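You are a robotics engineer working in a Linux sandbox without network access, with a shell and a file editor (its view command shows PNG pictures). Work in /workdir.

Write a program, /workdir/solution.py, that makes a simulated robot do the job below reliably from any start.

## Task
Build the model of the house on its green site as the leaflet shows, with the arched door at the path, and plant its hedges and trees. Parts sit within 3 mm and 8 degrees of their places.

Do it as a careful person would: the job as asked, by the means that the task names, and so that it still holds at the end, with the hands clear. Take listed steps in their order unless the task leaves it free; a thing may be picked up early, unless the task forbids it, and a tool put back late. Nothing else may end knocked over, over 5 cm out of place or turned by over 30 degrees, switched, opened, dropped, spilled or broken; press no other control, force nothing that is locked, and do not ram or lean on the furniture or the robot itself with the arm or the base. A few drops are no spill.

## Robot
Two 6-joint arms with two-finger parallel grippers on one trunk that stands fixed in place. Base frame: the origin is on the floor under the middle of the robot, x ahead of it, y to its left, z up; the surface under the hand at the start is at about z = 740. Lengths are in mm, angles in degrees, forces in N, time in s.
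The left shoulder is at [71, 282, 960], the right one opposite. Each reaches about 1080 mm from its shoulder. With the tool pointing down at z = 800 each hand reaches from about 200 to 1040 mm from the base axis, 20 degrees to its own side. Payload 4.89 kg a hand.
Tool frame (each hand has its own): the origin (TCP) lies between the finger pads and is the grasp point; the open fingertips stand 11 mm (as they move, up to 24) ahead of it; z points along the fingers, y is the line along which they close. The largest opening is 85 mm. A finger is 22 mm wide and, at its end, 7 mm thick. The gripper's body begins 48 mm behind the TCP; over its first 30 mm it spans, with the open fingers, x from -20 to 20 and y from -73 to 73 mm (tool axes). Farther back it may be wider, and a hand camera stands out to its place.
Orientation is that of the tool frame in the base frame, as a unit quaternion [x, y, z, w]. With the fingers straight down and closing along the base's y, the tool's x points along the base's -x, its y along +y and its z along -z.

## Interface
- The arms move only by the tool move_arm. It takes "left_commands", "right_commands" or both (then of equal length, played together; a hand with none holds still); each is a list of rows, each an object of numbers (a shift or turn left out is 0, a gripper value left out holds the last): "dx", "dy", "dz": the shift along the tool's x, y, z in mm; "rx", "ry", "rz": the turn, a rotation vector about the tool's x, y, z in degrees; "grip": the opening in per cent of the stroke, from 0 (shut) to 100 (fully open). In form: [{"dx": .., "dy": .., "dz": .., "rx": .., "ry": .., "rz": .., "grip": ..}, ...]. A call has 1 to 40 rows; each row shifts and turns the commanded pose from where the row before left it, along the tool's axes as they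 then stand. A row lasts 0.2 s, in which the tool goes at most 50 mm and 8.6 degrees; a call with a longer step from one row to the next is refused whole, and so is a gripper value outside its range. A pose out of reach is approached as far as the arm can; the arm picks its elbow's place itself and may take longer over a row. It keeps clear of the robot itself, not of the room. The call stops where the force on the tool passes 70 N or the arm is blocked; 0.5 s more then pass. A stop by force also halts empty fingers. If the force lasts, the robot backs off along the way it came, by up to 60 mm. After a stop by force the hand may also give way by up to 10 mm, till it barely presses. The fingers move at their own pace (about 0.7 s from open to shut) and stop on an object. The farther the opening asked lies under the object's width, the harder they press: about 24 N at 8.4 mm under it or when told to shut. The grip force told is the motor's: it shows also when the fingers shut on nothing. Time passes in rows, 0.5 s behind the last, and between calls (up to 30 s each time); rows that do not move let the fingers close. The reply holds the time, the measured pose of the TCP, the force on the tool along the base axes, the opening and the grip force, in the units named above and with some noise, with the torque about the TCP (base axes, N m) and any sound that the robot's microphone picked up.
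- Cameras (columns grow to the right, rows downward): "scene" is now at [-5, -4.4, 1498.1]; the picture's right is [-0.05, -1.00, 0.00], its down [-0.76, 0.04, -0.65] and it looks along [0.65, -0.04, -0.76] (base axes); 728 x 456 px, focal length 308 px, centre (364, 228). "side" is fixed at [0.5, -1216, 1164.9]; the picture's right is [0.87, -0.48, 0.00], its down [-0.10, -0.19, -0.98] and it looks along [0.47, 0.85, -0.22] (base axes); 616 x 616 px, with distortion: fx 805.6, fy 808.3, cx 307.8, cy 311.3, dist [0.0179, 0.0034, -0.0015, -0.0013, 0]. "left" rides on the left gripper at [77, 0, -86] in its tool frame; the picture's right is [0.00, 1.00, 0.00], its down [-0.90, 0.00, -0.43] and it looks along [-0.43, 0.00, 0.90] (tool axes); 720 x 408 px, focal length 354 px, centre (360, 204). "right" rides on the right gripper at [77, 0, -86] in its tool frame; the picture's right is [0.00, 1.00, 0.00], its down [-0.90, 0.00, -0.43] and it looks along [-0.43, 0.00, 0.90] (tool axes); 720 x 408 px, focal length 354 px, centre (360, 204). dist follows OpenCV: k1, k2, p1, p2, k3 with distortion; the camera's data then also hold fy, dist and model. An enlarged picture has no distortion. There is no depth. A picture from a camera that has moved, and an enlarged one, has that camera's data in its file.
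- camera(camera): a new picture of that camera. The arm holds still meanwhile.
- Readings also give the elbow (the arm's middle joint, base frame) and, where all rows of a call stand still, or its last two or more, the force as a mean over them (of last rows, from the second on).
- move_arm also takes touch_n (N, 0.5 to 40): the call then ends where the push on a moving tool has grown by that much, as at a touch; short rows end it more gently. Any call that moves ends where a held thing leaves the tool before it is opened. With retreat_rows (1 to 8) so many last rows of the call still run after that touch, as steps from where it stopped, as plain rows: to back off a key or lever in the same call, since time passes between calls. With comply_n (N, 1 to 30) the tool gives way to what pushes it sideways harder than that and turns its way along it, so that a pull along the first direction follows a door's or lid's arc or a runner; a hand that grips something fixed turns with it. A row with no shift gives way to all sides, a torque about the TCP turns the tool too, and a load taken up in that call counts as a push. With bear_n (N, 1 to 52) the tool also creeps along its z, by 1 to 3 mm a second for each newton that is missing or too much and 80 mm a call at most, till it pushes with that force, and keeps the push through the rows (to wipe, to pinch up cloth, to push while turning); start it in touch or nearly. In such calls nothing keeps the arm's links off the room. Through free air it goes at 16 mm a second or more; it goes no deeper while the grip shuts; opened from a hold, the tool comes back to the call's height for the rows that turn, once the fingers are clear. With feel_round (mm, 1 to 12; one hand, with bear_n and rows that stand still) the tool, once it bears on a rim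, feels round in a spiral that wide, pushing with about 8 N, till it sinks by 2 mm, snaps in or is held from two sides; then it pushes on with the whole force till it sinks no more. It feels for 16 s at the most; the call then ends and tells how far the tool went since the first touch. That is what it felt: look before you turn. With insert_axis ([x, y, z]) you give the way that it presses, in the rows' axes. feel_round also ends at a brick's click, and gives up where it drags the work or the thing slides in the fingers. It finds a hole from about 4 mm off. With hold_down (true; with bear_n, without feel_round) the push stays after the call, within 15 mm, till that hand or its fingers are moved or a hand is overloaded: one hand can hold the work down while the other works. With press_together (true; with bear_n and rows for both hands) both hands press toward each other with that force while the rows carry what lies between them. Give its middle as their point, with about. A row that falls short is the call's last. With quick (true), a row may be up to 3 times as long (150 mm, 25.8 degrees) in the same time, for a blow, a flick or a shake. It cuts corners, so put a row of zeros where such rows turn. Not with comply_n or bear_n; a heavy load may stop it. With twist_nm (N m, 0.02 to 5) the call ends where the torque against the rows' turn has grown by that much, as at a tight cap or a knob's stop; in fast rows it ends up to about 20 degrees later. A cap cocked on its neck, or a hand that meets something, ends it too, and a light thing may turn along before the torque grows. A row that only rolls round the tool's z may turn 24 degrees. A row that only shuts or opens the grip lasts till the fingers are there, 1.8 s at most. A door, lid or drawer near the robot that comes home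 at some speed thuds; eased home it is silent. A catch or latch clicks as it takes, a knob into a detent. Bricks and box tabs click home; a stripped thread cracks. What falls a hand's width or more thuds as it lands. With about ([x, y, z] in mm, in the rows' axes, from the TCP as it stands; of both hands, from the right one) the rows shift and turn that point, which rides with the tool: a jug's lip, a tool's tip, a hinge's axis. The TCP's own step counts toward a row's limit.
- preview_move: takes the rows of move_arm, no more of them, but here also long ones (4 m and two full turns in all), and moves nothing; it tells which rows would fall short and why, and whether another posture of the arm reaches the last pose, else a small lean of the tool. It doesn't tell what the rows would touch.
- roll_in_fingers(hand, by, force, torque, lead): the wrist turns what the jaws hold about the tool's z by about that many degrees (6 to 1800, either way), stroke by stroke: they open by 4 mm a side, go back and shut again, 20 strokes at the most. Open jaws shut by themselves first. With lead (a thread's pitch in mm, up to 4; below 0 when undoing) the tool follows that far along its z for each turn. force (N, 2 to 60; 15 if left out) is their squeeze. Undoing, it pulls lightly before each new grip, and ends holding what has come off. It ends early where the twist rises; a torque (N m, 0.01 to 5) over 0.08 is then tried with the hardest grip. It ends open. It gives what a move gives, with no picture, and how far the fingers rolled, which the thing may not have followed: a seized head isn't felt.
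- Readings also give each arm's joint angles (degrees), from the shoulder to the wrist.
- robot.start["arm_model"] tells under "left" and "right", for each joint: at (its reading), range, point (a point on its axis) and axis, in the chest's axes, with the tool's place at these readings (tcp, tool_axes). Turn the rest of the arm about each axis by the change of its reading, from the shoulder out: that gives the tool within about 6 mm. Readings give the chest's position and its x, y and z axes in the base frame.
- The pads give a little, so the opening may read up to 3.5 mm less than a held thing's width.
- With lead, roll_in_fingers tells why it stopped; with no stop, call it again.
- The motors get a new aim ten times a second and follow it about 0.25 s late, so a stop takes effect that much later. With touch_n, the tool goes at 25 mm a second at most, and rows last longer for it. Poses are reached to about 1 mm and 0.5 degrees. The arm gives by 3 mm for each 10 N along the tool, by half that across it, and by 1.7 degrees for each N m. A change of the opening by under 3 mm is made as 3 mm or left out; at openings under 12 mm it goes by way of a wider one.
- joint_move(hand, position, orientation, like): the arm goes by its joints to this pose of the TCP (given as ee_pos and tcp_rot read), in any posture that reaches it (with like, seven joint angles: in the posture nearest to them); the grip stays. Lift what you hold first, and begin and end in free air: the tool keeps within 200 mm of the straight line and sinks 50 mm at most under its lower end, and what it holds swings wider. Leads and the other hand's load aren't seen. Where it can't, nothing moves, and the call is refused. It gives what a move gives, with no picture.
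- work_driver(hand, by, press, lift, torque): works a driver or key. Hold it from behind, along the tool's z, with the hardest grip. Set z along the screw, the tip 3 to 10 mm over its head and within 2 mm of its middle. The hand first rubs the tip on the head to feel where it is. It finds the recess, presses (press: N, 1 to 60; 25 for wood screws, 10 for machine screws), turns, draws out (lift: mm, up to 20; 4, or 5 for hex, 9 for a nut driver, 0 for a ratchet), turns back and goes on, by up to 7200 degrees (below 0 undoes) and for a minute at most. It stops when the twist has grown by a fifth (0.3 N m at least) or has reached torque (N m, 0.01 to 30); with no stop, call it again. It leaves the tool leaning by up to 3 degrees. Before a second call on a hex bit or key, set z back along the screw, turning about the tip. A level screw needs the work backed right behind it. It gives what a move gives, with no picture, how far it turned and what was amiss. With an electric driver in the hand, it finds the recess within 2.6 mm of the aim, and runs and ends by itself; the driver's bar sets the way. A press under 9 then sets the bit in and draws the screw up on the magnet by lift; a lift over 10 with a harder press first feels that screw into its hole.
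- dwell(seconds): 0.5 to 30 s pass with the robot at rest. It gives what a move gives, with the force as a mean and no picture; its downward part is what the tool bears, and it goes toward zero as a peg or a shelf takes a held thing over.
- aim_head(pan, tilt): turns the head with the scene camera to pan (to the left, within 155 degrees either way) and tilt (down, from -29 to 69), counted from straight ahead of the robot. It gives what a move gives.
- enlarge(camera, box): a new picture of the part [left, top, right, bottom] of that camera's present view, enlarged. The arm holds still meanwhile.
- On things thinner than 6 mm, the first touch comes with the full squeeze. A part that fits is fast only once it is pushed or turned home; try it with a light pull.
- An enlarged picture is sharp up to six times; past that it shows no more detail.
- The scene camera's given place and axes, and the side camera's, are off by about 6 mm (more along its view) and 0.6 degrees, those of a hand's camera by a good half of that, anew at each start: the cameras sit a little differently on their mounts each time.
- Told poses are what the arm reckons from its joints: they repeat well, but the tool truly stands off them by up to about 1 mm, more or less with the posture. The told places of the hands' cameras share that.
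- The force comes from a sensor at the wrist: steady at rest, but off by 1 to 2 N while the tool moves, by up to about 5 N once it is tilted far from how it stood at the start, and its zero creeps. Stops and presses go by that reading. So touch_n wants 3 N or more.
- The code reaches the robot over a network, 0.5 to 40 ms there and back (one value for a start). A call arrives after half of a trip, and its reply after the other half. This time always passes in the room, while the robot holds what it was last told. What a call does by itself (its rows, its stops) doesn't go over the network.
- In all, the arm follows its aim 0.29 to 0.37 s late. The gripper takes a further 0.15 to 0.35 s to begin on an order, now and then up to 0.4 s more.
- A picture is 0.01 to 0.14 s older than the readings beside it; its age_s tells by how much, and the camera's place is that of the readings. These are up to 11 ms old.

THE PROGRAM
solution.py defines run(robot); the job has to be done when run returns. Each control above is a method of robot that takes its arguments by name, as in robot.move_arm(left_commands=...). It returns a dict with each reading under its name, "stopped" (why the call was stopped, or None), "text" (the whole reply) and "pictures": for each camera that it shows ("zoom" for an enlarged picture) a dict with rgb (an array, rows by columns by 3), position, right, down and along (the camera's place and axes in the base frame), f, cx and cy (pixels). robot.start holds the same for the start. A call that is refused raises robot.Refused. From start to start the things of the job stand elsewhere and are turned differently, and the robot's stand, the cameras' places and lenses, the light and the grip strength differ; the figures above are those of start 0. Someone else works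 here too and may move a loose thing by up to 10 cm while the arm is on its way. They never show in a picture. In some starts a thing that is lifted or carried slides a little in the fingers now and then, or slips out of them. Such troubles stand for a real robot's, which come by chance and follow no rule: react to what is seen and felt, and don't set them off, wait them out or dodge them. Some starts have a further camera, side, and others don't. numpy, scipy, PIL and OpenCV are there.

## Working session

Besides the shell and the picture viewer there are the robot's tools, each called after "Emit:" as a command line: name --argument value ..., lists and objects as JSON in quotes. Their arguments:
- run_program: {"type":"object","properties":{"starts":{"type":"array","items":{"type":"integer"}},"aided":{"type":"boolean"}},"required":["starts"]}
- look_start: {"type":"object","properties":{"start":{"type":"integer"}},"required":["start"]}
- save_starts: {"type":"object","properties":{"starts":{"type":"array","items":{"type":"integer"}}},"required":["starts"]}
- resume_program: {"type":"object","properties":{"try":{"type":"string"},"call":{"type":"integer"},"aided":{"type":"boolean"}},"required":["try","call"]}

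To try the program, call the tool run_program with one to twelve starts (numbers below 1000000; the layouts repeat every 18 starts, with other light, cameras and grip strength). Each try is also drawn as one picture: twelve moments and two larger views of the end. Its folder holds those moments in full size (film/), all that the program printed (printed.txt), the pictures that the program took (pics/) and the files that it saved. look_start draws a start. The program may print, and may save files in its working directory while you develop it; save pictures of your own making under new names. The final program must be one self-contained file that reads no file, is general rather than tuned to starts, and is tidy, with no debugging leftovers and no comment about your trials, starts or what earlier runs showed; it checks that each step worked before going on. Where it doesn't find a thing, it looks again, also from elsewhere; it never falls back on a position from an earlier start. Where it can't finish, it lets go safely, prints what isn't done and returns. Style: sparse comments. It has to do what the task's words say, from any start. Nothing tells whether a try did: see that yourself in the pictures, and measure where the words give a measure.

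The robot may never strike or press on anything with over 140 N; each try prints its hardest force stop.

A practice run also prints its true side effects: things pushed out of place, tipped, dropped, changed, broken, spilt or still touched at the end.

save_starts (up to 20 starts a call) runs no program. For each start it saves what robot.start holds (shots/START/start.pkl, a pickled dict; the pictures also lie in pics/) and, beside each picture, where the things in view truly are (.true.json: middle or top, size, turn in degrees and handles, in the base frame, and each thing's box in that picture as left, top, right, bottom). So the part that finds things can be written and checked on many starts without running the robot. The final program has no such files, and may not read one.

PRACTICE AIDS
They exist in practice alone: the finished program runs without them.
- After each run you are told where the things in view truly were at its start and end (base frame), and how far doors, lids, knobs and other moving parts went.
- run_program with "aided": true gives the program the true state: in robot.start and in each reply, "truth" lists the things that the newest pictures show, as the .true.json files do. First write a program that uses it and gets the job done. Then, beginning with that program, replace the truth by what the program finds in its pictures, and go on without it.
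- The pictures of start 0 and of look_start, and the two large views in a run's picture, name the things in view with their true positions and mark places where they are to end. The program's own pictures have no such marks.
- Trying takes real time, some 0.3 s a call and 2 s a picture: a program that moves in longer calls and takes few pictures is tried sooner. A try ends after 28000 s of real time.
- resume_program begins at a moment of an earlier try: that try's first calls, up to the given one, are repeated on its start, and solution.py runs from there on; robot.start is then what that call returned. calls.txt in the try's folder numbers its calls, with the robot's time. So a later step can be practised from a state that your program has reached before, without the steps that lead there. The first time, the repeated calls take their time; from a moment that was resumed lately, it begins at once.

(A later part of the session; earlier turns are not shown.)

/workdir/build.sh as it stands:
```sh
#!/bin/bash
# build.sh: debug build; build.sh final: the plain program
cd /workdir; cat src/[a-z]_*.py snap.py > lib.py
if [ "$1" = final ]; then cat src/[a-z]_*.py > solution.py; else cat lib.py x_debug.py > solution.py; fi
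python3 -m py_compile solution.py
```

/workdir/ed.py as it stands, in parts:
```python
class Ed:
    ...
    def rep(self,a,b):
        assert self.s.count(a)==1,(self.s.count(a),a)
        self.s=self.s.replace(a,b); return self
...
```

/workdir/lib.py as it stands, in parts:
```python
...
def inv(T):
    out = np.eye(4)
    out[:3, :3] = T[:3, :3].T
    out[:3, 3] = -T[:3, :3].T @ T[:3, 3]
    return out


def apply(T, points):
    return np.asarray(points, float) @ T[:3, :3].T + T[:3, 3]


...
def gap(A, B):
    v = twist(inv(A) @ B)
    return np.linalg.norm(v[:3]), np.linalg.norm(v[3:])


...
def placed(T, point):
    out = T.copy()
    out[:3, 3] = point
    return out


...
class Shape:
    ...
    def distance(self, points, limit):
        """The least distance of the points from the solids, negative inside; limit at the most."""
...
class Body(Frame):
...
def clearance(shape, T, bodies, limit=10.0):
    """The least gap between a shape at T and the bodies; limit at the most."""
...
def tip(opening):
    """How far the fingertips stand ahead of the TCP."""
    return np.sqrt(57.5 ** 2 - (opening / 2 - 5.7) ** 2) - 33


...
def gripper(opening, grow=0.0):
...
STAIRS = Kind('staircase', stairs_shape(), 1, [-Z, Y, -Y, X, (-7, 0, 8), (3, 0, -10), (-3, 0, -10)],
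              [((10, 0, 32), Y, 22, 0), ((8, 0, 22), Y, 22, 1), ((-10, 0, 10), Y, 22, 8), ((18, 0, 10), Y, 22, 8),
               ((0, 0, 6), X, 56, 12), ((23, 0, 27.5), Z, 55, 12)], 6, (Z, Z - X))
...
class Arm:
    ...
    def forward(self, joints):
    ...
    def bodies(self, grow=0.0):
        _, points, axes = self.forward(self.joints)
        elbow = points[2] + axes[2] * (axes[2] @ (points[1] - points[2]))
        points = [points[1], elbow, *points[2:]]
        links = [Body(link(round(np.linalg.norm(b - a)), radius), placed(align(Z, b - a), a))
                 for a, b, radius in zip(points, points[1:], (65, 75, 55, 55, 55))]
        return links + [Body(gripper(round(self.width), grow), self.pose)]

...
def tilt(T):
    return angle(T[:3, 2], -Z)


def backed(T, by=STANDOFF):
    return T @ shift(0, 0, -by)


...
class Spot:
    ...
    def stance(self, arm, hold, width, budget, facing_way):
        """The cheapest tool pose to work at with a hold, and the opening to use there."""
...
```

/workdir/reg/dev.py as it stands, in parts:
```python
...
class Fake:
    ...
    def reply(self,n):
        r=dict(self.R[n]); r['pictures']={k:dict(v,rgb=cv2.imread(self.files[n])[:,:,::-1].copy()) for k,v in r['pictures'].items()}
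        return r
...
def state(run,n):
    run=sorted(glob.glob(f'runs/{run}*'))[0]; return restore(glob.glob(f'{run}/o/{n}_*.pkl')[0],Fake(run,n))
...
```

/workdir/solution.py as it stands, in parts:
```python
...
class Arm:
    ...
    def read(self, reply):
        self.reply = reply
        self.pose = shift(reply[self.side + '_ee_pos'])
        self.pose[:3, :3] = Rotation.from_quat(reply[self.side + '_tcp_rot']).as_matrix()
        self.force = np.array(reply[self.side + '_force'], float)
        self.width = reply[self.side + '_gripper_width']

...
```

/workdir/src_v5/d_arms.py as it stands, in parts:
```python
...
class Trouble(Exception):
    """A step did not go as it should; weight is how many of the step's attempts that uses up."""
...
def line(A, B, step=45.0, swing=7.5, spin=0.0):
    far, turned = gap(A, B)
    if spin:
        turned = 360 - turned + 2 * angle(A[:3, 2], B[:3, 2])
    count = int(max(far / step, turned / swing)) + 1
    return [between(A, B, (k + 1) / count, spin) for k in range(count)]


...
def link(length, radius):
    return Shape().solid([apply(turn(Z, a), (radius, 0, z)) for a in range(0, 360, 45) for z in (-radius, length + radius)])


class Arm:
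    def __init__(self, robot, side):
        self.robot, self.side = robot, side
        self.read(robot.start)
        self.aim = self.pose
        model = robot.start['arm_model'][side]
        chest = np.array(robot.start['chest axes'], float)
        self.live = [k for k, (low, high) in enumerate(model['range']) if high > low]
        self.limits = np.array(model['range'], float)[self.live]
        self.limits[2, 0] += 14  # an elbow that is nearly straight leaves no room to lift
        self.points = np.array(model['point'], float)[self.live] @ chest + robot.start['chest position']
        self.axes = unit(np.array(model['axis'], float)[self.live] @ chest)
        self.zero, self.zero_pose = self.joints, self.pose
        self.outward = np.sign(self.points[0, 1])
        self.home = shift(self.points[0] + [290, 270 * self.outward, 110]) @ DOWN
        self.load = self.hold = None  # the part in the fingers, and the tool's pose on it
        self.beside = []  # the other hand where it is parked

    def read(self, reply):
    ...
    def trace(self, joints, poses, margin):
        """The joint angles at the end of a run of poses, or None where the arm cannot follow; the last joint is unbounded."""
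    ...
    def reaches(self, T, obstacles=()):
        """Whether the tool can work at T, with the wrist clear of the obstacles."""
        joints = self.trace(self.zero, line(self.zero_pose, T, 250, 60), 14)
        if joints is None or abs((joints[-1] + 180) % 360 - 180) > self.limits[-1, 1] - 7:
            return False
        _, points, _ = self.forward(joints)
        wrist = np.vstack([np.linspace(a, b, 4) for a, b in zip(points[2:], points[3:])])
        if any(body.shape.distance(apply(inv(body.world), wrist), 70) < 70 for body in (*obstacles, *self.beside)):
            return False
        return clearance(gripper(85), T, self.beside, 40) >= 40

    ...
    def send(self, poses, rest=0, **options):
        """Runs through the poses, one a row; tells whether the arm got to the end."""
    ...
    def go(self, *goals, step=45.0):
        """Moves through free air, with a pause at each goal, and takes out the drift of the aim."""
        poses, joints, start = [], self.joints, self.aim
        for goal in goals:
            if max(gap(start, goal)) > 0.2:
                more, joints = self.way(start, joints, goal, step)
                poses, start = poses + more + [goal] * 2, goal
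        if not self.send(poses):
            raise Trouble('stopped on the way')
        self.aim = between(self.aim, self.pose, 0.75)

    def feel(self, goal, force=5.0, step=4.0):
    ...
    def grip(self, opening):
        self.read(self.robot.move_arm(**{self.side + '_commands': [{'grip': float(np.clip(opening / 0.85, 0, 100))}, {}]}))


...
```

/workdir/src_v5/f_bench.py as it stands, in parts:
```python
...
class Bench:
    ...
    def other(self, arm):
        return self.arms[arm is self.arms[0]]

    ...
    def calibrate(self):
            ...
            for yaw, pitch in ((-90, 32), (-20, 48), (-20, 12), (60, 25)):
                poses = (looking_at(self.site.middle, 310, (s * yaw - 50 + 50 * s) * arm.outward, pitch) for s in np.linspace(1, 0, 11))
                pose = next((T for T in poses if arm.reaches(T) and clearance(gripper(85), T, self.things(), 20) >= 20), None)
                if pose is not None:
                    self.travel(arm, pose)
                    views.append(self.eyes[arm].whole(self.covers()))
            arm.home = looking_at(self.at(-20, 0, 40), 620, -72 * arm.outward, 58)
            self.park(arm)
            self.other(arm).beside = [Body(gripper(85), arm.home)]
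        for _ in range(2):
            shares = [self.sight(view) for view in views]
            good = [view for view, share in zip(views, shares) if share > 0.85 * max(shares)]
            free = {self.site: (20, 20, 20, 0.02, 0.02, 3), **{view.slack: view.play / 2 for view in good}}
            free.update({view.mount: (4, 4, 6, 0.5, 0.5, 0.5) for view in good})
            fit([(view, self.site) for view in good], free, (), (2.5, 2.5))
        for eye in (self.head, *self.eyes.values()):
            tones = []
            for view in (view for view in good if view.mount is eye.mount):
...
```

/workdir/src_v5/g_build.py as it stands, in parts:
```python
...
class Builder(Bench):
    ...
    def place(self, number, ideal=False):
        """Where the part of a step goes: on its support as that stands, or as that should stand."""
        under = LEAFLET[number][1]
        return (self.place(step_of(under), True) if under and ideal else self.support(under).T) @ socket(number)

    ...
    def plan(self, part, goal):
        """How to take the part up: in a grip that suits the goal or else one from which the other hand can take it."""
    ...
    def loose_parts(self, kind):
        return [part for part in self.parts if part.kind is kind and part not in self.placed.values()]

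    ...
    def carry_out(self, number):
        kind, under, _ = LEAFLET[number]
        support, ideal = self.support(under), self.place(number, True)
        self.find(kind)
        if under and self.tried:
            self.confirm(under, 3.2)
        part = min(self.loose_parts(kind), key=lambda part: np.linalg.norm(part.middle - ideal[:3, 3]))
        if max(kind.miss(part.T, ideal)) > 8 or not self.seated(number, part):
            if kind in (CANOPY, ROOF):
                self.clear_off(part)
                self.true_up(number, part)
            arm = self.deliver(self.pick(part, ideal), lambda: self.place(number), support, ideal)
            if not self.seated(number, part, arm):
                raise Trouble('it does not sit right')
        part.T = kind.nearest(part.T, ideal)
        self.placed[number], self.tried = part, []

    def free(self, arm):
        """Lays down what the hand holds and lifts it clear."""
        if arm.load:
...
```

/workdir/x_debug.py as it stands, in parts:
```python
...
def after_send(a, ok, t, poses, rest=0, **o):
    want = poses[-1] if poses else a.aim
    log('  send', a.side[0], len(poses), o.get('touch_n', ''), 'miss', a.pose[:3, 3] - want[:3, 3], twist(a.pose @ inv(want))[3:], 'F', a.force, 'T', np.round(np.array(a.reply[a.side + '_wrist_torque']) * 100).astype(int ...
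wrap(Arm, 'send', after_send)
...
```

View /workdir/runs/041_start855305/film.png

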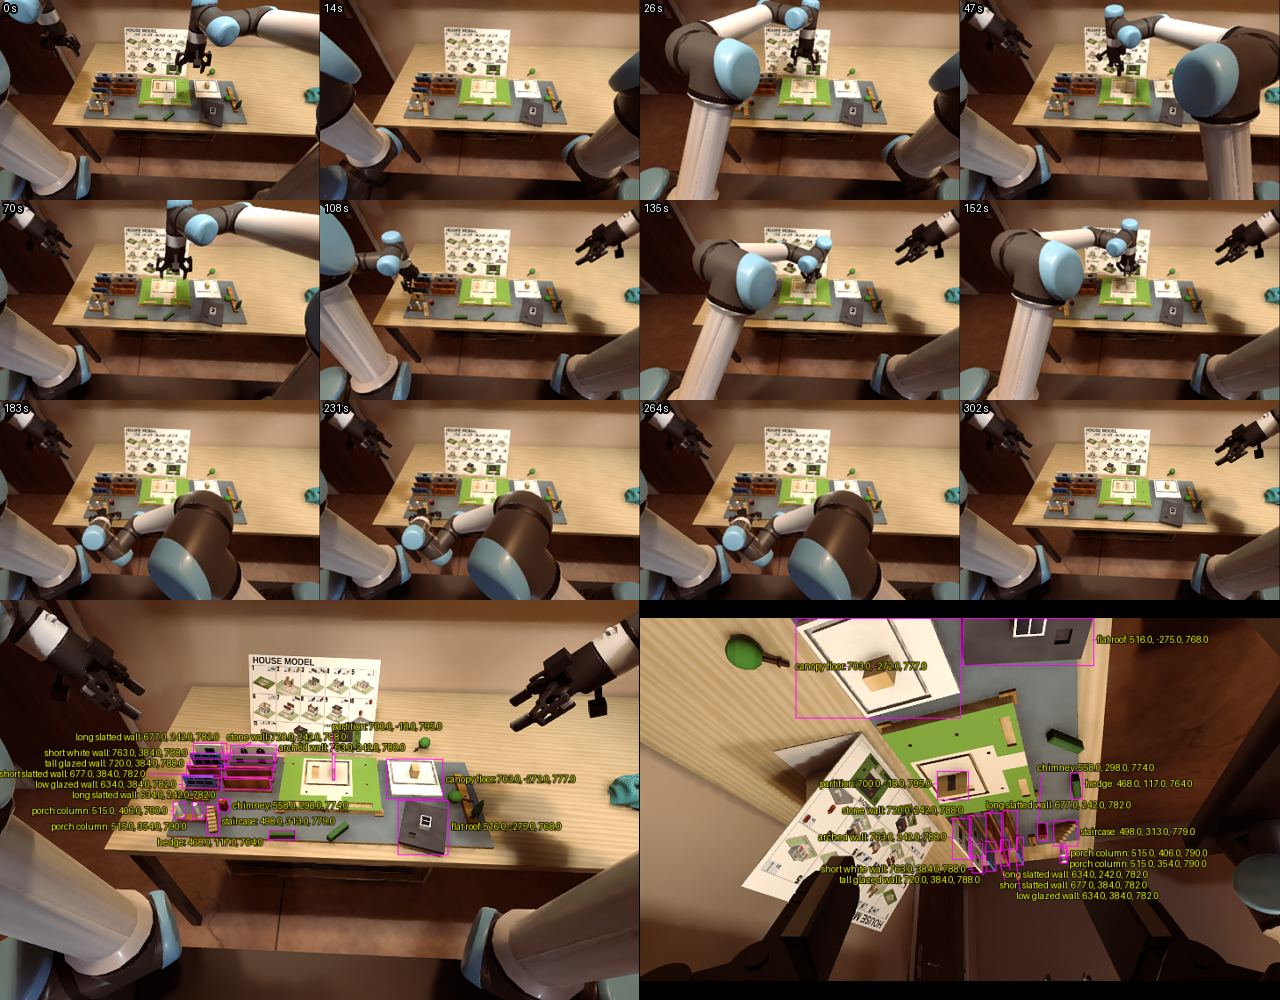

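```bash
cd /workdir && cp solution.py final_041.py && python3 - <<'E'
s=open('x_debug.py').read()
s=s.replace("str(a.joints if not a.reply['stopped'] else ''))","str(a.joints) + ' ' + str(a.reply['text'])[:900].replace('\\n',' | '))")
open('x_debug.py','w').write(s)
E
echo 1 > stop.txt; ./build.sh; cat src/e_plan.py
```

```text
# ---------------------------------------------------------------- choosing a grip

Grip = namedtuple('Grip', 'T width cost family')
Stance = namedtuple('Stance', 'cost T opening')
Plan = namedtuple('Plan', 'cost arm grip stance')

MOST_TILT = 62
STANDOFF = 60


@lru_cache(None)
def grips(kind):
    """Every tool pose, in the part's frame, that pinches it; deep grips cost least."""
    out, body = [], [Body(kind.shape)]
    choices = itertools.product(kind.pinches, (1, -1) if kind.order == 1 else (1,), range(-180, 180, 15))
    for family, ((point, axis, width, cost), flip, lean) in enumerate(choices):
        z, R = apply(turn(axis, lean), X if axis is Z else -Z), np.eye(4)
        R[:3, :3] = np.c_[np.cross(axis * flip, z), axis * flip, z]
        for reach, shallow in ((14, 0), (10, 1), (7, 2.5), (4.5, 4.5), (1.7, 7)):
            T = placed(R, point + z * (reach - tip(width)))
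            if clearance(gripper(width + 5), T, body, 2) > 1:
                out.append(Grip(T, width, cost + shallow, family))
    return out


def tilt(T):
    return angle(T[:3, 2], -Z)


def backed(T, by=STANDOFF):
    return T @ shift(0, 0, -by)


def room(T, width, opening, bodies):
    """The least gap round the hand as it comes to T open, shuts there and lifts."""
    least = clearance(gripper(width), T, bodies, 6)
    for pose in [backed(T, d) for d in (0, 20, 40, STANDOFF)] + [shift(0, 0, d) @ T for d in (20, 50) if tilt(T) > 5]:
        if least > 0.6:
            least = clearance(gripper(opening), pose, bodies, least)
    return least


def topples(shape, T, bodies):
    """Whether the shape at T lacks something to rest on to one side of its middle."""
    points = apply(T, shape.cloud)
    borne = points[hidden(points - 3 * Z, points[0] + Z * 1e5, bodies, 0)] - apply(T, shape.middle)
    return not all((borne @ apply(turn(Z, yaw), X) > 6).any() for yaw in range(0, 360, 30))


def postures(kind, T):
    """The poses that look like T; a round part is first rolled so that its y lies level."""
    if not kind.order and abs(T[2, 2]) < 0.995:
        T = T @ turn(Z, heading(T[2, :2]))
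    return [T @ S for S in kind.alike]


class Spot:
    """A pose at which a part is taken or set down, among obstacles.

    margins: how much wider than the part the fingers may open there; extra: a further cost of (arm, hold, width, tool pose).
    """

    def __init__(self, kind, T, bodies, margins, extra=None):
        self.kind, self.poses, self.bodies, self.margins, self.extra = kind, postures(kind, T), bodies, margins, extra

    def lean(self, hold):
        """The least cost of the tool's tilt."""
        least = np.degrees(np.arccos(np.clip(max(-T[2, :3] @ hold[:3, 2] for T in self.poses), -1, 1)))
        return (least / 15) ** 2 if least < MOST_TILT else np.inf

    def stance(self, arm, hold, width, budget, facing_way):
        """The cheapest tool pose to work at with a hold, and the opening to use there."""
        def effort(T):
            return (tilt(T) / 15) ** 2 + angle(T[:3, 0], facing_way) * np.linalg.norm(facing_way) / 300

        best = None
        for T in sorted((pose @ hold for pose in self.poses), key=effort):
            if effort(T) >= budget:
                break
            if tilt(T) > MOST_TILT:
                continue
            free, opening = 0.6, None
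            for margin in self.margins:
                wide = min(85, width + margin)
                least = min(room(T, width, wide, self.bodies), (wide - width) * 0.6)
                if least < free:
                    break
                free, opening = least + 0.01, wide
            cost = effort(T) + (6 - free) ** 2 / 3
            if opening and cost < budget and all(arm.reaches(P, self.bodies) for P in (T, shift(0, 0, 50) @ backed(T))):
                cost += self.extra(arm, hold, width, T) if self.extra else 0
                if cost < budget:
                    best, budget = Stance(cost - 0.3, T, opening), cost - 0.3
        return best

    def plans(self, arm, facing_way, most=14):
        """The cheapest grips that an arm can use here, no two of a family."""
        found = {}
        for grip in sorted(grips(self.kind), key=lambda grip: grip.cost + self.lean(grip.T)):
            if len(found) < most and grip.family not in found and self.lean(grip.T) < np.inf:
                if stance := self.stance(arm, grip.T, grip.width, 60, facing_way):
                    found[grip.family] = Plan(grip.cost + stance.cost + strain(arm, stance.T), arm, grip, stance)
        return sorted(found.values(), key=lambda plan: plan.cost)


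def strain(arm, T):
    return np.linalg.norm(T[:3, 3] - arm.points[0]) / 100


def direct_plan(arms, start, goal):
    """The best arm and grip to take a part from one spot to another."""
    options = []
    for grip, arm in itertools.product(grips(start.kind), arms):
        base, later = grip.cost + strain(arm, start.poses[0]), goal.lean(grip.T)
        options.append((base + start.lean(grip.T) + later, base, later, arm, grip))
    best = Plan(65, None, None, None)
    for bound, base, later, arm, grip in sorted(options, key=lambda option: option[0]):
        if bound >= best.cost:
            break
        pick = start.stance(arm, grip.T, grip.width, best.cost - base - later, 3 * arm.aim[:3, 0])
        place = pick and goal.stance(arm, grip.T, grip.width, best.cost - base - pick.cost, -X)
        if place:
            best = Plan(base + pick.cost + place.cost, arm, grip, pick)
    return best if best.arm else None


def meeting(shape, hands, points, bodies):
    """The lowest pose of a part at which two hands, given as (arm, hold, opening), can both hold it."""
    a, b = (hold[:3, 2] for _, hold, _ in hands)
    R = align(a - b, -Y * hands[0][0].outward)
    down = apply(R, a + b + 0.01 * hands[0][1][:3, 0])
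    R = turn(Y, 180 - np.degrees(np.arctan2(down[0], down[2]))) @ R
    turns = [turn(Z, yaw) @ turn(Y, lean) @ turn(X, roll) @ R for lean in (0, -30, 30, -60, 90, -90, 180) for yaw in (0, 25, -25) for roll in (0, 20, -20)]
    middle = points.mean(0)

    def reached(T, obstacles):
        return all(tilt(T @ hold) < 100 and arm.reaches(backed(T @ hold, d), obstacles) for arm, hold, _ in hands for d in (0, STANDOFF))
    turns = list(itertools.islice((Q for Q in turns if reached(placed(Q, middle), ())), 4))
    for point, Q in itertools.product(points, turns):
        T = placed(Q, point - apply(Q, shape.middle))
        tools = [(gripper(opening), backed(T @ hold, d)) for _, hold, opening in hands for d in (0, STANDOFF)]
        if all(clearance(body, pose, bodies, 18) >= 18 for body, pose in [(shape, T)] + tools) and reached(T, bodies):
            return T


def relay(giver, hold, width, offers, kind, points, bodies, spare):
    """The cheapest of the other arm's plans whose grip it can take from the giver; its stance is that of the meeting."""
    def clear(moving, opening, still, shut):
        return all(clearance(gripper(opening), backed(moving, d), [Body(gripper(shut), still)], spare) >= spare for d in (0, 20, 40, STANDOFF))

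    tries = 0
    for offer, S in itertools.product(offers, kind.alike):
        take, opening, letting = S @ offer.grip.T, min(85, offer.grip.width + 16), min(85, width + 12)
        if tries < 3 and angle(take[:3, 2], hold[:3, 2]) > 55 and clear(take, opening, hold, width) and clear(hold, letting, take, offer.grip.width):
            tries += 1
            T = meeting(kind.shape, [(giver, hold, letting), (offer.arm, take, opening)], points, bodies)
            if T is not None:
                return Plan(offer.cost, offer.arm, offer.grip._replace(T=take), Stance(0, T @ take, opening))


def corner_first(kind, end, side, deep, along, across, pitch, roll):
    """A square foot's pose over its socket, pivoting about one corner that is so deep in and so far past the rim's corner."""
    corner = np.multiply((*kind.foot, 0), (end, side, 0)) / 2
    return shift(corner + (end * along, side * across, kind.depth)) @ turn(Y, end * pitch) @ turn(X, -side * roll) @ shift(-corner - Z * deep)
```

Emit:
run_program --starts '[855305]'

```text
start 855305: the program ran to its end; ended at 266 s after 125 calls; force stops 0; side effects: none; picture: runs/042_start855305/film.png
truly, at the start (base frame, mm): arched wall middle [763.0, 242.0, 788.0], turned -90.0 degrees; stone wall middle [720.0, 242.0, 788.0], turned -90.0 degrees; long slatted wall middle [677.0, 242.0, 782.0], turned -90.0 degrees; long slatted wall middle [634.0, 242.0, 782.0], turned -90.0 degrees; short white wall middle [763.0, 384.0, 788.0], turned -90.0 degrees; tall glazed wall middle [720.0, 384.0, 788.0], turned -90.0 degrees; short slatted wall middle [677.0, 384.0, 782.0], turned -90.0 degrees; low glazed wall middle [634.0, 384.0, 782.0], turned -90.0 degrees; partition middle [591.0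, 384.0, 784.0], turned -90.0 degrees; staircase middle [498.0, 313.0, 779.0], turned -78.0 degrees; porch column middle [515.0, 406.0, 790.0], turned -90.0 degrees; porch column middle [515.0, 354.0, 790.0], turned -90.0 degrees; canopy floor middle [703.0, -272.0, 777.0], turned -90.0 degrees; flat roof middle [516.0, -275.0, 768.0], turned -15.0 degrees; chimney middle [558.0, 298.0, 774.0], turned 76.0 degrees; hedge middle [468.0, 117.0, 764.0], turned 92.0 degrees
truly, at the end (base frame, mm): arched wall middle [763.0, 242.0, 788.0], turned -90.0 degrees; stone wall middle [720.0, 242.0, 788.0], turned -90.0 degrees; long slatted wall middle [677.0, 242.0, 782.0], turned -90.0 degrees; long slatted wall middle [634.0, 242.0, 782.0], turned -90.0 degrees; short white wall middle [763.0, 384.0, 788.0], turned -90.0 degrees; tall glazed wall middle [720.0, 384.0, 788.0], turned -90.0 degrees; short slatted wall middle [677.0, 384.0, 782.0], turned -90.0 degrees; low glazed wall middle [634.0, 384.0, 782.0], turned -90.0 degrees; partition middle [700.0, -18.0, 795.0], turned 0.0 degrees; staircase middle [498.0, 313.0, 779.0], turned -78.0 degrees; porch column middle [515.0, 406.0, 790.0], turned -90.0 degrees; porch column middle [515.0, 354.0, 790.0], turned -90.0 degrees; canopy floor middle [703.0, -272.0, 777.0], turned -90.0 degrees; flat roof middle [516.0, -275.0, 768.0], turned -15.0 degrees; chimney middle [558.0, 298.0, 774.0], turned 76.0 degrees; hedge middle [468.0, 117.0, 764.0], turned 92.0 degrees
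staircase: stopped on the way
staircase: stopped on the way
staircase: stopped on the way
staircase: stopped on the way
staircase: stopped on the way
staircase: stopped on the way
staircase: stopped on the way
staircase: stopped on the way
staircase: stopped on the way
Stopped: stopped on the way
Not in place: staircase, stone wall, arched wall, tall glazed wall, short white wall, column, column, canopy floor, long slatted wall, long slatted wall, low glazed wall, short slatted wall, roof, chimney, cypress, round tree, round tree, hedge, hedge
287s real, cpu 181, 125 calls, placed 1
```

```bash
cd /workdir && sed -n '/STEP 1 stair/,$p' runs/042_start855305/log.txt | head -14 | cut -c1-1300; ls runs/042_start855305/o; python3 - <<'E'
from dev import *
b=state('042_start855305',72)
a=b.arms[1]; print(a.limits, a.points, a.axes, a.zero)
for i in (72,73,74,75,81): print(i,b.robot.R[i].get('stopped'),b.robot.R[i].get('right_ee_pos'),b.robot.R[i].get('right_joint angles'),b.robot.R[i].get('right_elbow'))
E
```

```text
[72] STEP 1 staircase
[72]  plan 1s right 29.6 [15.   0.  23.3] w22 stance 12.9 t54 o46
[73]   send l 14  miss [-0.3  0.2 -0.1] [0.1 0.2 0.2] F [-1.9 -1.9 -1.7] T [  4 -30  15] w 14.0 
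[74]   grip 85 84.8 [-1.8 -2.2 -1.3] 
[75]   send r 19  miss [  2.  -18.6   8.2] [-0.8  0.9  1.6] F [-0.6 -1.3  3.5] T [ 4 29 12] w 85.3 STOP None[ 62.3  54.3  86.  181.  126.6  34.7] clock: 152.2 | left_ee_pos: [558.9, 404.4, 1110.2] | left_tcp_rot: [0.563, 0.779, -0.164, 0.224] | left_force: [-2.3, -2.4, -1.2] | left_wrist_torque: [0.13, -0.33, 0.18] | left_gripper_width: 84.8 | left_finger_force: 0.1 | left_joint angles: [-29.6, -4.7, 0.0, 102.9, 90.9, 58.5, -103.4] | left_elbow: [32.9, 397.0, 1383.9] | right_ee_pos: [439.7, 281.8, 824.0] | right_tcp_rot: [-0.107, 0.89, 0.052, 0.439] | right_force: [-0.6, -1.3, 3.5] | right_wrist_torque: [0.04, 0.29, 0.12] | right_gripper_width: 85.3 | right_finger_force: 0.0 | right_joint angles: [62.3, 54.3, 0.0, 86.0, 181.0, 126.6, 34.7] | right_elbow: [214.0, -111.0, 1208.1] | right hand out of reach, approached as far as the arm can: row 17 (row 17: the arm would meet the other arm; short by 21.0 mm and 2.0 degrees) | right joints allow a turn about the tool's z of: [140.0, 0.0] | chest position: [0.0, 0.0, 960.0] | chest axes: [[1.0, 0.0001, 0.0], [-0.0001, 1.0, 0.
[75] TROUBLE stopped on the way
[76]   send r 11 20 miss [  0.3  -0.1 -50.1] [0. 0. 0.] F [-0.7 -1.4  3.3] T [ 5 27 13] w 85.3 STOP None[ 62.3  54.3  86.1 181.2 126.5  34.5] clock: 153.1 | left_ee_pos: [559.0, 404.2, 1110.2] | left_tcp_rot: [0.563, 0.779, -0.164, 0.224] | left_force: [-2.0, -2.2, -1.2] | left_wrist_torque: [0.11, -0.3, 0.16] | left_gripper_width: 84.8 | left_finger_force: 0.1 | left_joint angles: [-29.6, -4.7, 0.0, 102.9, 90.9, 58.5, -103.4] | left_elbow: [32.9, 397.0, 1383.9] | right_ee_pos: [440.0, 281.7, 823.9] | right_tcp_rot: [-0.107, 0.89, 0.052, 0.439] | right_force: [-0.7, -1.4, 3.3] | right_wrist_torque: [0.05, 0.27, 0.13] | right_gripper_width: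 85.3 | right_finger_force: 0.1 | right_joint angles: [62.3, 54.3, 0.0, 86.1, 181.2, 126.5, 34.5] | right_elbow: [214.0, -111.0, 1208.1] | right hand out of reach, approached as far as the arm can: row 1 (row 1: the arm would meet the other arm; short by 5.0 mm and 0.0 degrees) | right joints allow a turn about the tool's z of: [140.0, 0.0] | chest position: [0.0, 0.0, 960.0] | chest axes: [[1.0, 0.0, 0.0], [0.0, 1.0, 0.0], [0.0, 0
[77]   send r 19  miss [-1.9 -1.4 -0.9] [ 0.2 -0.1 -0.2] F [-0.3  0.4  0.9] T [-11   1  -4] w 85.3 
[80] SURVEY 2s missing []
[80] STEP 1 staircase
[80]  plan 1s right 29.6 [15.   0.  23.3] w22 stance 12.9 t54 o46
[81]   send r 19  miss [  3.7 -19.2   7.5] [-0.8  0.5  1.3] F [-0.6 -0.8  4. ] T [-3 37  7] w 85.3 STOP None[ 62.3  54.6  85.9 181.5 127.   34.6] clock: 164.7 | left_ee_pos: [558.9, 404.4, 1110.2] | left_tcp_rot: [0.563, 0.779, -0.164, 0.224] | left_force: [-1.5, -1.9, -1.3] | left_wrist_torque: [0.07, -0.24, 0.12] | left_gripper_width: 84.8 | left_finger_force: 0.0 | left_joint angles: [-29.6, -4.7, 0.0, 102.9, 90.9, 58.5, -103.4] | left_elbow: [32.9, 397.0, 1383.9] | right_ee_pos: [441.4, 281.2, 823.3] | right_tcp_rot: [-0.105, 0.889, 0.051, 0.442] | right_force: [-0.6, -0.8, 4.0] | right_wrist_torque: [-0.03, 0.37, 0.07] | right_gripper_width: 85.3 | right_finger_force: 0.1 | right_joint angles: [62.3, 54.6, 0.0, 85.9, 181.5, 127.0, 34.6] | right_elbow: [215.0, -110.0, 1206.1] | right hand out of reach, approached as far as the arm can: row 17 (row 17: the arm would meet the other arm; short by 21.0 mm and 2.0 degrees) | right joints allow a turn about the tool's z of: [140.0, -210.0] | chest position: [0.0, 0.1, 960.0] | chest axes: [[1.0, 0.0001, 0.0], [-0.0001, 1.
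[81] TROUBLE stopped on the way
[82]   send r 10 20 miss [ 0.1 -0.2 -0.2] [ 0.1 -0.1  0. ] F [-0.1 -0.1  2.8] T [-8 30 -1] w 85.3 
100_survey.pkl
104_step.pkl
106_survey.pkl
110_step.pkl
112_survey.pkl
116_step.pkl
118_survey.pkl
122_step.pkl
29_survey.pkl
42_step.pkl
43_inspect.pkl
46.jpg
53_measure_load.pkl
56.jpg
63_measure_load.pkl
66.jpg
72.jpg
72_step.pkl
76_survey.pkl
80_step.pkl
82_survey.pkl
86_step.pkl
88_survey.pkl
92_step.pkl
94_survey.pkl
98_step.pkl
[[-170.  170.]
 [ -95.  112.]
 [  16.  164.]
 [ -66.  273.]
 [-170.  170.]
 [-175.  175.]] [[  60.  -420.   960. ]
 [  17.1 -288.8  960. ]
 [ 132.  -389.1 1377.8]
 [ 491.8 -271.4 1276. ]
 [ 452.4 -150.7 1276. ]
 [ 547.5 -119.6 1176.1]] [[ 0.    0.    1.  ]
 [-0.31  0.95  0.  ]
 [-0.31  0.95  0.  ]
 [ 0.31 -0.95  0.  ]
 [-0.95 -0.31 -0.  ]
 [ 0.    0.   -1.  ]] [ 18.1  10.6  94.5 105.1  90.   18.1]
72 None None None None
73 None [559.2, -384.1, 1110.3] [-27.6, -5.5, 0.0, 104.2, 93.0, 57.9, -101.3] [27.2, -395.0, 1383.0]
74 None [559.1, -384.2, 1110.3] [-27.6, -5.5, 0.0, 104.2, 93.0, 57.9, -101.3] [27.2, -395.0, 1383.0]
75 None [439.7, 281.8, 824.0] [62.3, 54.3, 0.0, 86.0, 181.0, 126.6, 34.7] [214.0, -111.0, 1208.1]
81 None [441.4, 281.2, 823.3] [62.3, 54.6, 0.0, 85.9, 181.5, 127.0, 34.6] [215.0, -110.0, 1206.1]
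```

```bash
cd /workdir && cat > t34.py <<'E'
from dev import *
b=state('042_start855305',72)
def dist(b,R):
    out=[]
    for a in b.arms: a.read(R)
    for a in b.arms:
        _,points,_=a.forward(a.joints); wrist=np.vstack([np.linspace(p,q,4) for p,q in zip(points[2:],points[3:])])
        links=b.other(a).bodies()[:2]
        out.append([min(l.shape.distance(apply(inv(l.world),wrist),200) for l in links[k:k+1]) for k in (0,1)]+[clearance(gripper(85),a.pose,links,150)])
    return np.array(out),points
d,p=dist(b,b.robot.R[75]); print(d,p)
import glob
for run in sorted(glob.glob('runs/03[67]_*')):
    n=min(int(f.split('/')[-1].split('_')[0]) for f in glob.glob(run+'/o/*_step.pkl')); b=state(run[5:],n)
    ds=np.array([dist(b,R)[0] for R in b.robot.R[n:] if 'left_ee_pos' in R and not R['pictures']][::1])
    why=set(R['text'].split('(row')[1].split(';')[0].split(': ')[1] for R in b.robot.R if 'text' in R and '(row' in R['text'])
    print(run,ds.min((0,1)),why)
E
time python3 t34.py; sed -n '/def hunt/,/def inspect/p' src/f_bench.py
```

```text
[[200.   200.   150.  ]
 [ 93.82 200.    54.29]] [[  60.   -420.    960.  ]
 [ -62.22 -355.85  960.  ]
 [ 214.17 -111.21 1208.14]
 [ 330.62  110.76  906.74]
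 [ 218.22  169.81  906.78]
 [ 330.54  255.58  911.22]]
runs/036_start369736 [200 200 150] set()
runs/036_start405606 [200 200 150] set()
runs/036_start461821 [200 200 150] set()
runs/036_start466764 [200 200 150] set()
runs/036_start514539 [200 200 150] set()
runs/036_start517690 [200 200 150] set()
runs/036_start532116 [200 200 150] set()
runs/036_start578830 [200 200 150] set()
runs/036_start618449 [200 200 150] set()
runs/036_start795781 [200 200 150] set()
runs/036_start892118 [200 200 150] set()
runs/036_start955159 [200 200 150] set()
runs/037_start601 [200 200 150] set()
runs/037_start602 [200 200 150] set()
runs/037_start603 [136.69 200.   150.  ] set()
runs/037_start604 [200 200 150] set()
runs/037_start605 [200 200 150] set()
runs/037_start606 [200 200 150] set()
runs/037_start607 [200 200 150] set()
runs/037_start608 [200 200 150] set()
runs/037_start609 [200 200 150] set()
runs/037_start610 [200 200 150] set()
    def hunt(self, kind, point):
        """Looks from several sides for a part that may lie any way up near a point."""
        point = np.r_[point[:2], self.at(0, 0, 0)[2]]
        for arm in self.arms:
            self.park(arm)
        views = self.views_of(point, 480)
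        arm = min(self.arms, key=lambda arm: strain(arm, shift(point)))
        for choices in ([(0, 8), (0, 20), (0, 35)], [(yaw * arm.outward, 35) for yaw in (-90, 90, -45)]):
            pose = next((T for T in (looking_at(point, 380, *choice) for choice in choices) if arm.reaches(T, self.things())), None)
            if pose is not None:
                self.travel(arm, pose)
                views += self.register([self.eyes[arm].whole(self.covers())])
        self.park(arm)

        def nearby(points):
            return np.linalg.norm((points - point)[:, :2], axis=1) < 190
        self.look_for(kind, views, views[:1] + views[-2:], nearby, [kind.rests], SURE + 0.16)
        if self.missing(kind):
            self.look_for(kind, views, views[:1] + views[-2:], nearby, [kind.rests, kind.any_way], SURE + 0.02)

    def inspect(self, part, arm):
real	0m11.002s
user	0m11.060s
sys	0m0.084s
```

```bash
cd /workdir && python3 - <<'E'
from ed import Ed
with Ed('src/d_arms.py') as e:
    e.rep("""        self.beside = []  # the other hand where it is parked
""","""        self.beside = []  # the other hand and upper arm where they are parked
        self.barred = []  # goals that the arm has fallen short of
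""")
    e.rep("""        joints = self.trace(self.zero, line(self.zero_pose, T, 250, 60), 14)
""","""        if any(far < 70 and turned < 20 for far, turned in (gap(T, goal) for goal in self.barred)):
            return False
        joints = self.trace(self.zero, line(self.zero_pose, T, 250, 60), 14)
""")
    e.rep("""        if not self.send(poses):
            raise Trouble('stopped on the way')
""","""        if not self.send(poses):
            self.barred.append(goals[-1])
            raise Trouble('stopped on the way')
""")
with Ed('src/f_bench.py') as e:
    e.rep("""            self.other(arm).beside = [Body(gripper(85), arm.home)]
""","""            self.other(arm).beside = [Body(gripper(85), arm.home), Body(link(400, 120), arm.bodies()[0].T)]
""")
with Ed('src/g_build.py') as e:
    e.rep("""        self.placed[number], self.tried = part, []
""","""        self.placed[number], self.tried = part, []
        for arm in self.arms:
            arm.barred = []
""")
E
./build.sh; cat snap.py; cat > t35.py <<'E'
from dev import *
def show(p): return p and f'{p.arm.side} {p.cost:.1f} {apply(p.grip.T, Z * tip(p.grip.width))} w{p.grip.width} stance {p.stance.cost:.1f} t{tilt(p.stance.T):.0f} o{p.stance.opening} z{p.stance.T[:3,2]}'
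def prep(new):
    b=state('042_start855305',72)
    for a in b.arms: a.barred=[]; a.read(b.robot.R[74])
    if new:
        for a in b.arms: b.other(a).beside=[Body(gripper(85), a.home), Body(link(400, 120), a.bodies()[0].T)]
    return b
for new in (0,1):
    b=prep(new); part=b.loose_parts(STAIRS)[0]
    for k in range(3):
        t=time.time(); p=b.plan(part,b.place(1,True)); print(new,show(p),round(time.time()-t,1))
        if not p: break
        p.arm.barred.append(backed(p.stance.T))
E
python3 t35.py
```

```text
import pickle, json, os, time, sys, traceback
np.set_printoptions(suppress=True, precision=1, linewidth=220)
def _named():
    g = globals(); out = {}
    for k, v in list(g.items()):
        if isinstance(v, type) and v.__module__ == Kind.__module__: out[k] = v
        if isinstance(v, Kind): out[k] = v; out[k + '.shape'] = v.shape
    return out
def snapshot(b, name):
    ids = {id(v): k for k, v in _named().items()}; ids[id(b.robot)] = 'robot'; ids[id(b.tray.shape)] = 'tray'
    class P(pickle.Pickler):
        def persistent_id(self, o):
            if isinstance(o, np.ndarray) and o.dtype == np.uint8 and o.ndim == 3: return ('rgb', o.shape)
            return ids.get(id(o))
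    with open(name, 'wb') as f: P(f).dump(b)
def restore(name, robot):
    names = _named(); names['robot'] = robot; names['tray'] = tray_shape()
    class U(pickle.Unpickler):
        def persistent_load(self, k): return np.zeros(k[1], np.uint8) if isinstance(k, tuple) else names[k]
    b = U(open(name, 'rb')).load(); b.__dict__.setdefault('tried', []); b.__dict__.setdefault('pulls', [])
    for a in b.arms:
        if not hasattr(a, 'beside'): a.beside = [Body(gripper(85), b.other(a).home)]; a.limits[2, 0] += 14
    return b
def overlay(views, part, others, extra=()):
    ims = []
    for v in views:
        im = (255 * (v.rgb[:, :, ::-1] / 255.) ** 0.8).astype(np.uint8)
        for b, good in [(part, (255, 255, 0))] + [(x, (255, 0, 255)) for x in extra]:
            p, uv, n, _ = v.outline(b, others, 6)
            if len(p):
                for q, o in zip(uv, np.abs(v.steps(uv, n, 3)[0]).min(1)):
                    cv2.circle(im, (int(q[0] * 8 - 4), int(q[1] * 8 - 4)), 9, good if o < 1.6 else (0, 0, 255), -1, cv2.LINE_AA, 3)
        ims.append(cv2.resize(im, (660, 400), interpolation=cv2.INTER_AREA))
    return np.hstack(ims)
0 right 29.6 [15.    0.   23.34] w22 stance 12.9 t54 o46 z[ 0.79  0.17 -0.59] 1.7
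0 right 30.0 [15.    0.   23.34] w22 stance 13.8 t54 o46 z[ 0.79  0.17 -0.59] 1.2
0 left 33.5 [11.47  0.   31.15] w22 stance 2.4 t24 o32 z[ 0.39  0.09 -0.92] 1.7
1 left 33.5 [11.47  0.   31.15] w22 stance 2.4 t24 o32 z[ 0.39  0.09 -0.92] 2.0
1 right 37.0 [13.9   0.   29.75] w22 stance 2.7 t24 o38 z[ 0.39  0.09 -0.92] 2.3
1 left 28.2 [-8.3  0.  10. ] w22 stance 8.3 t6 o32 z[-0.11 -0.01 -0.99] 6.7
```

```bash
cd /workdir && grep -l "stopped on the way" runs/0[23]*/log.txt runs/*/printed.txt; python3 - <<'E'
s=open('snap.py').read()
s=s.replace("    for a in b.arms:\n","    for a in b.arms:\n        a.__dict__.setdefault('barred', [])\n")
open('snap.py','w').write(s)
E
echo 2 > stop.txt; ./build.sh; sed -n '/def \(go\|send\)/,+0p' solution.py; cat end.py; ls runs/041_start236999/pics | tail -8
```

```text
runs/020_start10/log.txt
runs/028_start11878/log.txt
runs/031_start504/log.txt
runs/016_start1/printed.txt
runs/016_start4/printed.txt
runs/018_start6/printed.txt
runs/020_start10/printed.txt
runs/028_start11878/printed.txt
runs/031_start504/printed.txt
runs/041_start855305/printed.txt
runs/042_start855305/printed.txt
    def send(self, poses, rest=0, **options):
    def go(self, *goals, step=45.0):
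def go(self, *goals, step=45.0):
import sys,glob,cv2,numpy as np
ims=[]
for a in sys.argv[1:]:
  for run in sorted(glob.glob(f'runs/{a}*')):
    fs=sorted(glob.glob(run+'/pics/*.png'),key=lambda f:int(f.split('/')[-1].split('_')[0]))
    im=cv2.imread(fs[-2]); im=(255*(im/255.)**0.75).astype(np.uint8); h,w=im.shape[:2]
    im=cv2.resize(im[:int(h*.78),int(w*.15):int(w*.85)],(640,450),interpolation=cv2.INTER_CUBIC); cv2.putText(im,run[5:],(5,440),0,0.6,(255,0,0),2); ims.append(im)
while len(ims)%3: ims.append(ims[0]*0)
cv2.imwrite('v/a.jpg',np.vstack([np.hstack(ims[i:i+3]) for i in range(0,len(ims),3)]))
826_zoom.json
826_zoom.png
827_zoom.json
827_zoom.png
828_zoom.json
828_zoom.png
829_zoom.json
829_zoom.png
```

Emit:
run_program --starts '[855305]'

```text
start 855305: the program ran to its end; ended at 282 s after 144 calls; force stops 0; side effects: none; picture: runs/043_start855305/film.png
truly, at the start (base frame, mm): arched wall middle [763.0, 242.0, 788.0], turned -90.0 degrees; stone wall middle [720.0, 242.0, 788.0], turned -90.0 degrees; long slatted wall middle [677.0, 242.0, 782.0], turned -90.0 degrees; long slatted wall middle [634.0, 242.0, 782.0], turned -90.0 degrees; short white wall middle [763.0, 384.0, 788.0], turned -90.0 degrees; tall glazed wall middle [720.0, 384.0, 788.0], turned -90.0 degrees; short slatted wall middle [677.0, 384.0, 782.0], turned -90.0 degrees; low glazed wall middle [634.0, 384.0, 782.0], turned -90.0 degrees; partition middle [591.0, 384.0, 784.0], turned -90.0 degrees; staircase middle [498.0, 313.0, 779.0], turned -78.0 degrees; porch column middle [515.0, 406.0, 790.0], turned -90.0 degrees; porch column middle [515.0, 354.0, 790.0], turned -90.0 degrees; canopy floor middle [703.0, -272.0, 777.0], turned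 -90.0 degrees; flat roof middle [516.0, -275.0, 768.0], turned -15.0 degrees; chimney middle [558.0, 298.0, 774.0], turned 76.0 degrees; hedge middle [468.0, 117.0, 764.0], turned 92.0 degrees
truly, at the end (base frame, mm): arched wall middle [763.0, 242.0, 788.0], turned -90.0 degrees; stone wall middle [751.0, 0.0, 799.0], turned 90.0 degrees; long slatted wall middle [677.0, 242.0, 782.0], turned -90.0 degrees; long slatted wall middle [634.0, 242.0, 782.0], turned -90.0 degrees; short white wall middle [763.0, 384.0, 788.0], turned -90.0 degrees; tall glazed wall middle [720.0, 384.0, 788.0], turned -90.0 degrees; short slatted wall middle [677.0, 384.0, 782.0], turned -90.0 degrees; low glazed wall middle [634.0, 384.0, 782.0], turned -90.0 degrees; partition middle [700.0, -18.0, 795.0], turned 0.0 degrees; staircase middle [700.0, 38.0, 795.0], turned -90.0 degrees; porch column middle [515.0, 406.0, 790.0], turned -90.0 degrees; porch column middle [515.0, 354.0, 790.0], turned -90.0 degrees; canopy floor middle [703.0, -272.0, 777.0], turned -90.0 degrees; flat roof middle [516.0, -275.0, 768.0], turned -15.0 degrees; chimney middle [558.0, 298.0, 774.0], turned 76.0 degrees; hedge middle [468.0, 117.0, 764.0], turned 92.0 degrees
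  File "solution.py", line 2535, in run
    else: _run(Tap(robot))
          ~~~~^^^^^^^^^^^^
  File "solution.py", line 2365, in run
    builder.assemble()
    ~~~~~~~~~~~~~~~~^^
  File "solution.py", line 2345, in assemble
    self.carry_out(number)
    ~~~~~~~~~~~~~~^^^^^^^^
  File "solution.py", line 2499, in co
    if os.path.exists('/workdir/stop.txt') and number >= int(open('/workdir/stop.txt').read()): log('DONE', number); raise SystemError
                                                                                                                     ^^^^^^^^^^^^^^^^^
SystemError

395s real, cpu 276, 144 calls, placed 3
```

```bash
cd /workdir && for r in 020_start10 028_start11878 031_start504; do echo == $r; grep -B3 "TROUBLE stopped on the way" runs/$r/log.txt | cut -c1-230 | head -12; done; sed -i 's/fs\[-2\]/fs[-5]/' end.py; python3 end.py 041
```

```text
== 020_start10
[555]  plan 1s right 32.0 [ 4.9  0.  48.1] w39 stance 14.2 t52 o63
[556]   grip 85 85.2 [ 2.5  0.7 -1.8] 
[557]   send r 29  miss [ 36.5 671.  124.9] [-99.9 -52.6   2.8] F [ 2.5  0.3 -2.1] T [-22   2 -27] w 85.2 STOP None[ 44.6  72.9  15.2  63.4 148.  118.5]
[557] TROUBLE stopped on the way
== 028_start11878
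[617]  plan 1s right 36.2 [ 3.2  0.  49.8] w39 stance 15.9 t53 o49
[618]   grip 85 85.1 [ 4.1 -3.   1. ] 
[619]   send r 37  miss [-82.9 680.6 115.1] [-74.1 -62.8 -16. ] F [ 3.6 -3.   1. ] T [42 42  5] w 85.1 STOP None[ 45.2  53.4  53.2 106.7 135.2  90.6]
[619] TROUBLE stopped on the way
== 031_start504
[217]   send l 4 14 miss [3.3 0.3 5.3] [-0.6 -0.9  0.3] F [6.5 2.  7.3] T [-31 -47  17] w 6.1 STOP None[ 22.5  53.   57.9 114.4  82.6 113.1]
[218]   send l 7  miss [-2.8 -1.1 -5.1] [ 0.6  1.  -0.3] F [ 0.   0.8 -0.6] T [-13   0   2] w 6.1 
[219]   send l 39  miss [-3.1 -0.9 -5.2] [ 0.7  0.8 -0.3] F [0.7 0.  0. ] T [-1 11  2] w 6.1 STOP None[ 27.4  58.5  42.3  96.7  97.4 -62.6]
[219] TROUBLE stopped on the way
```

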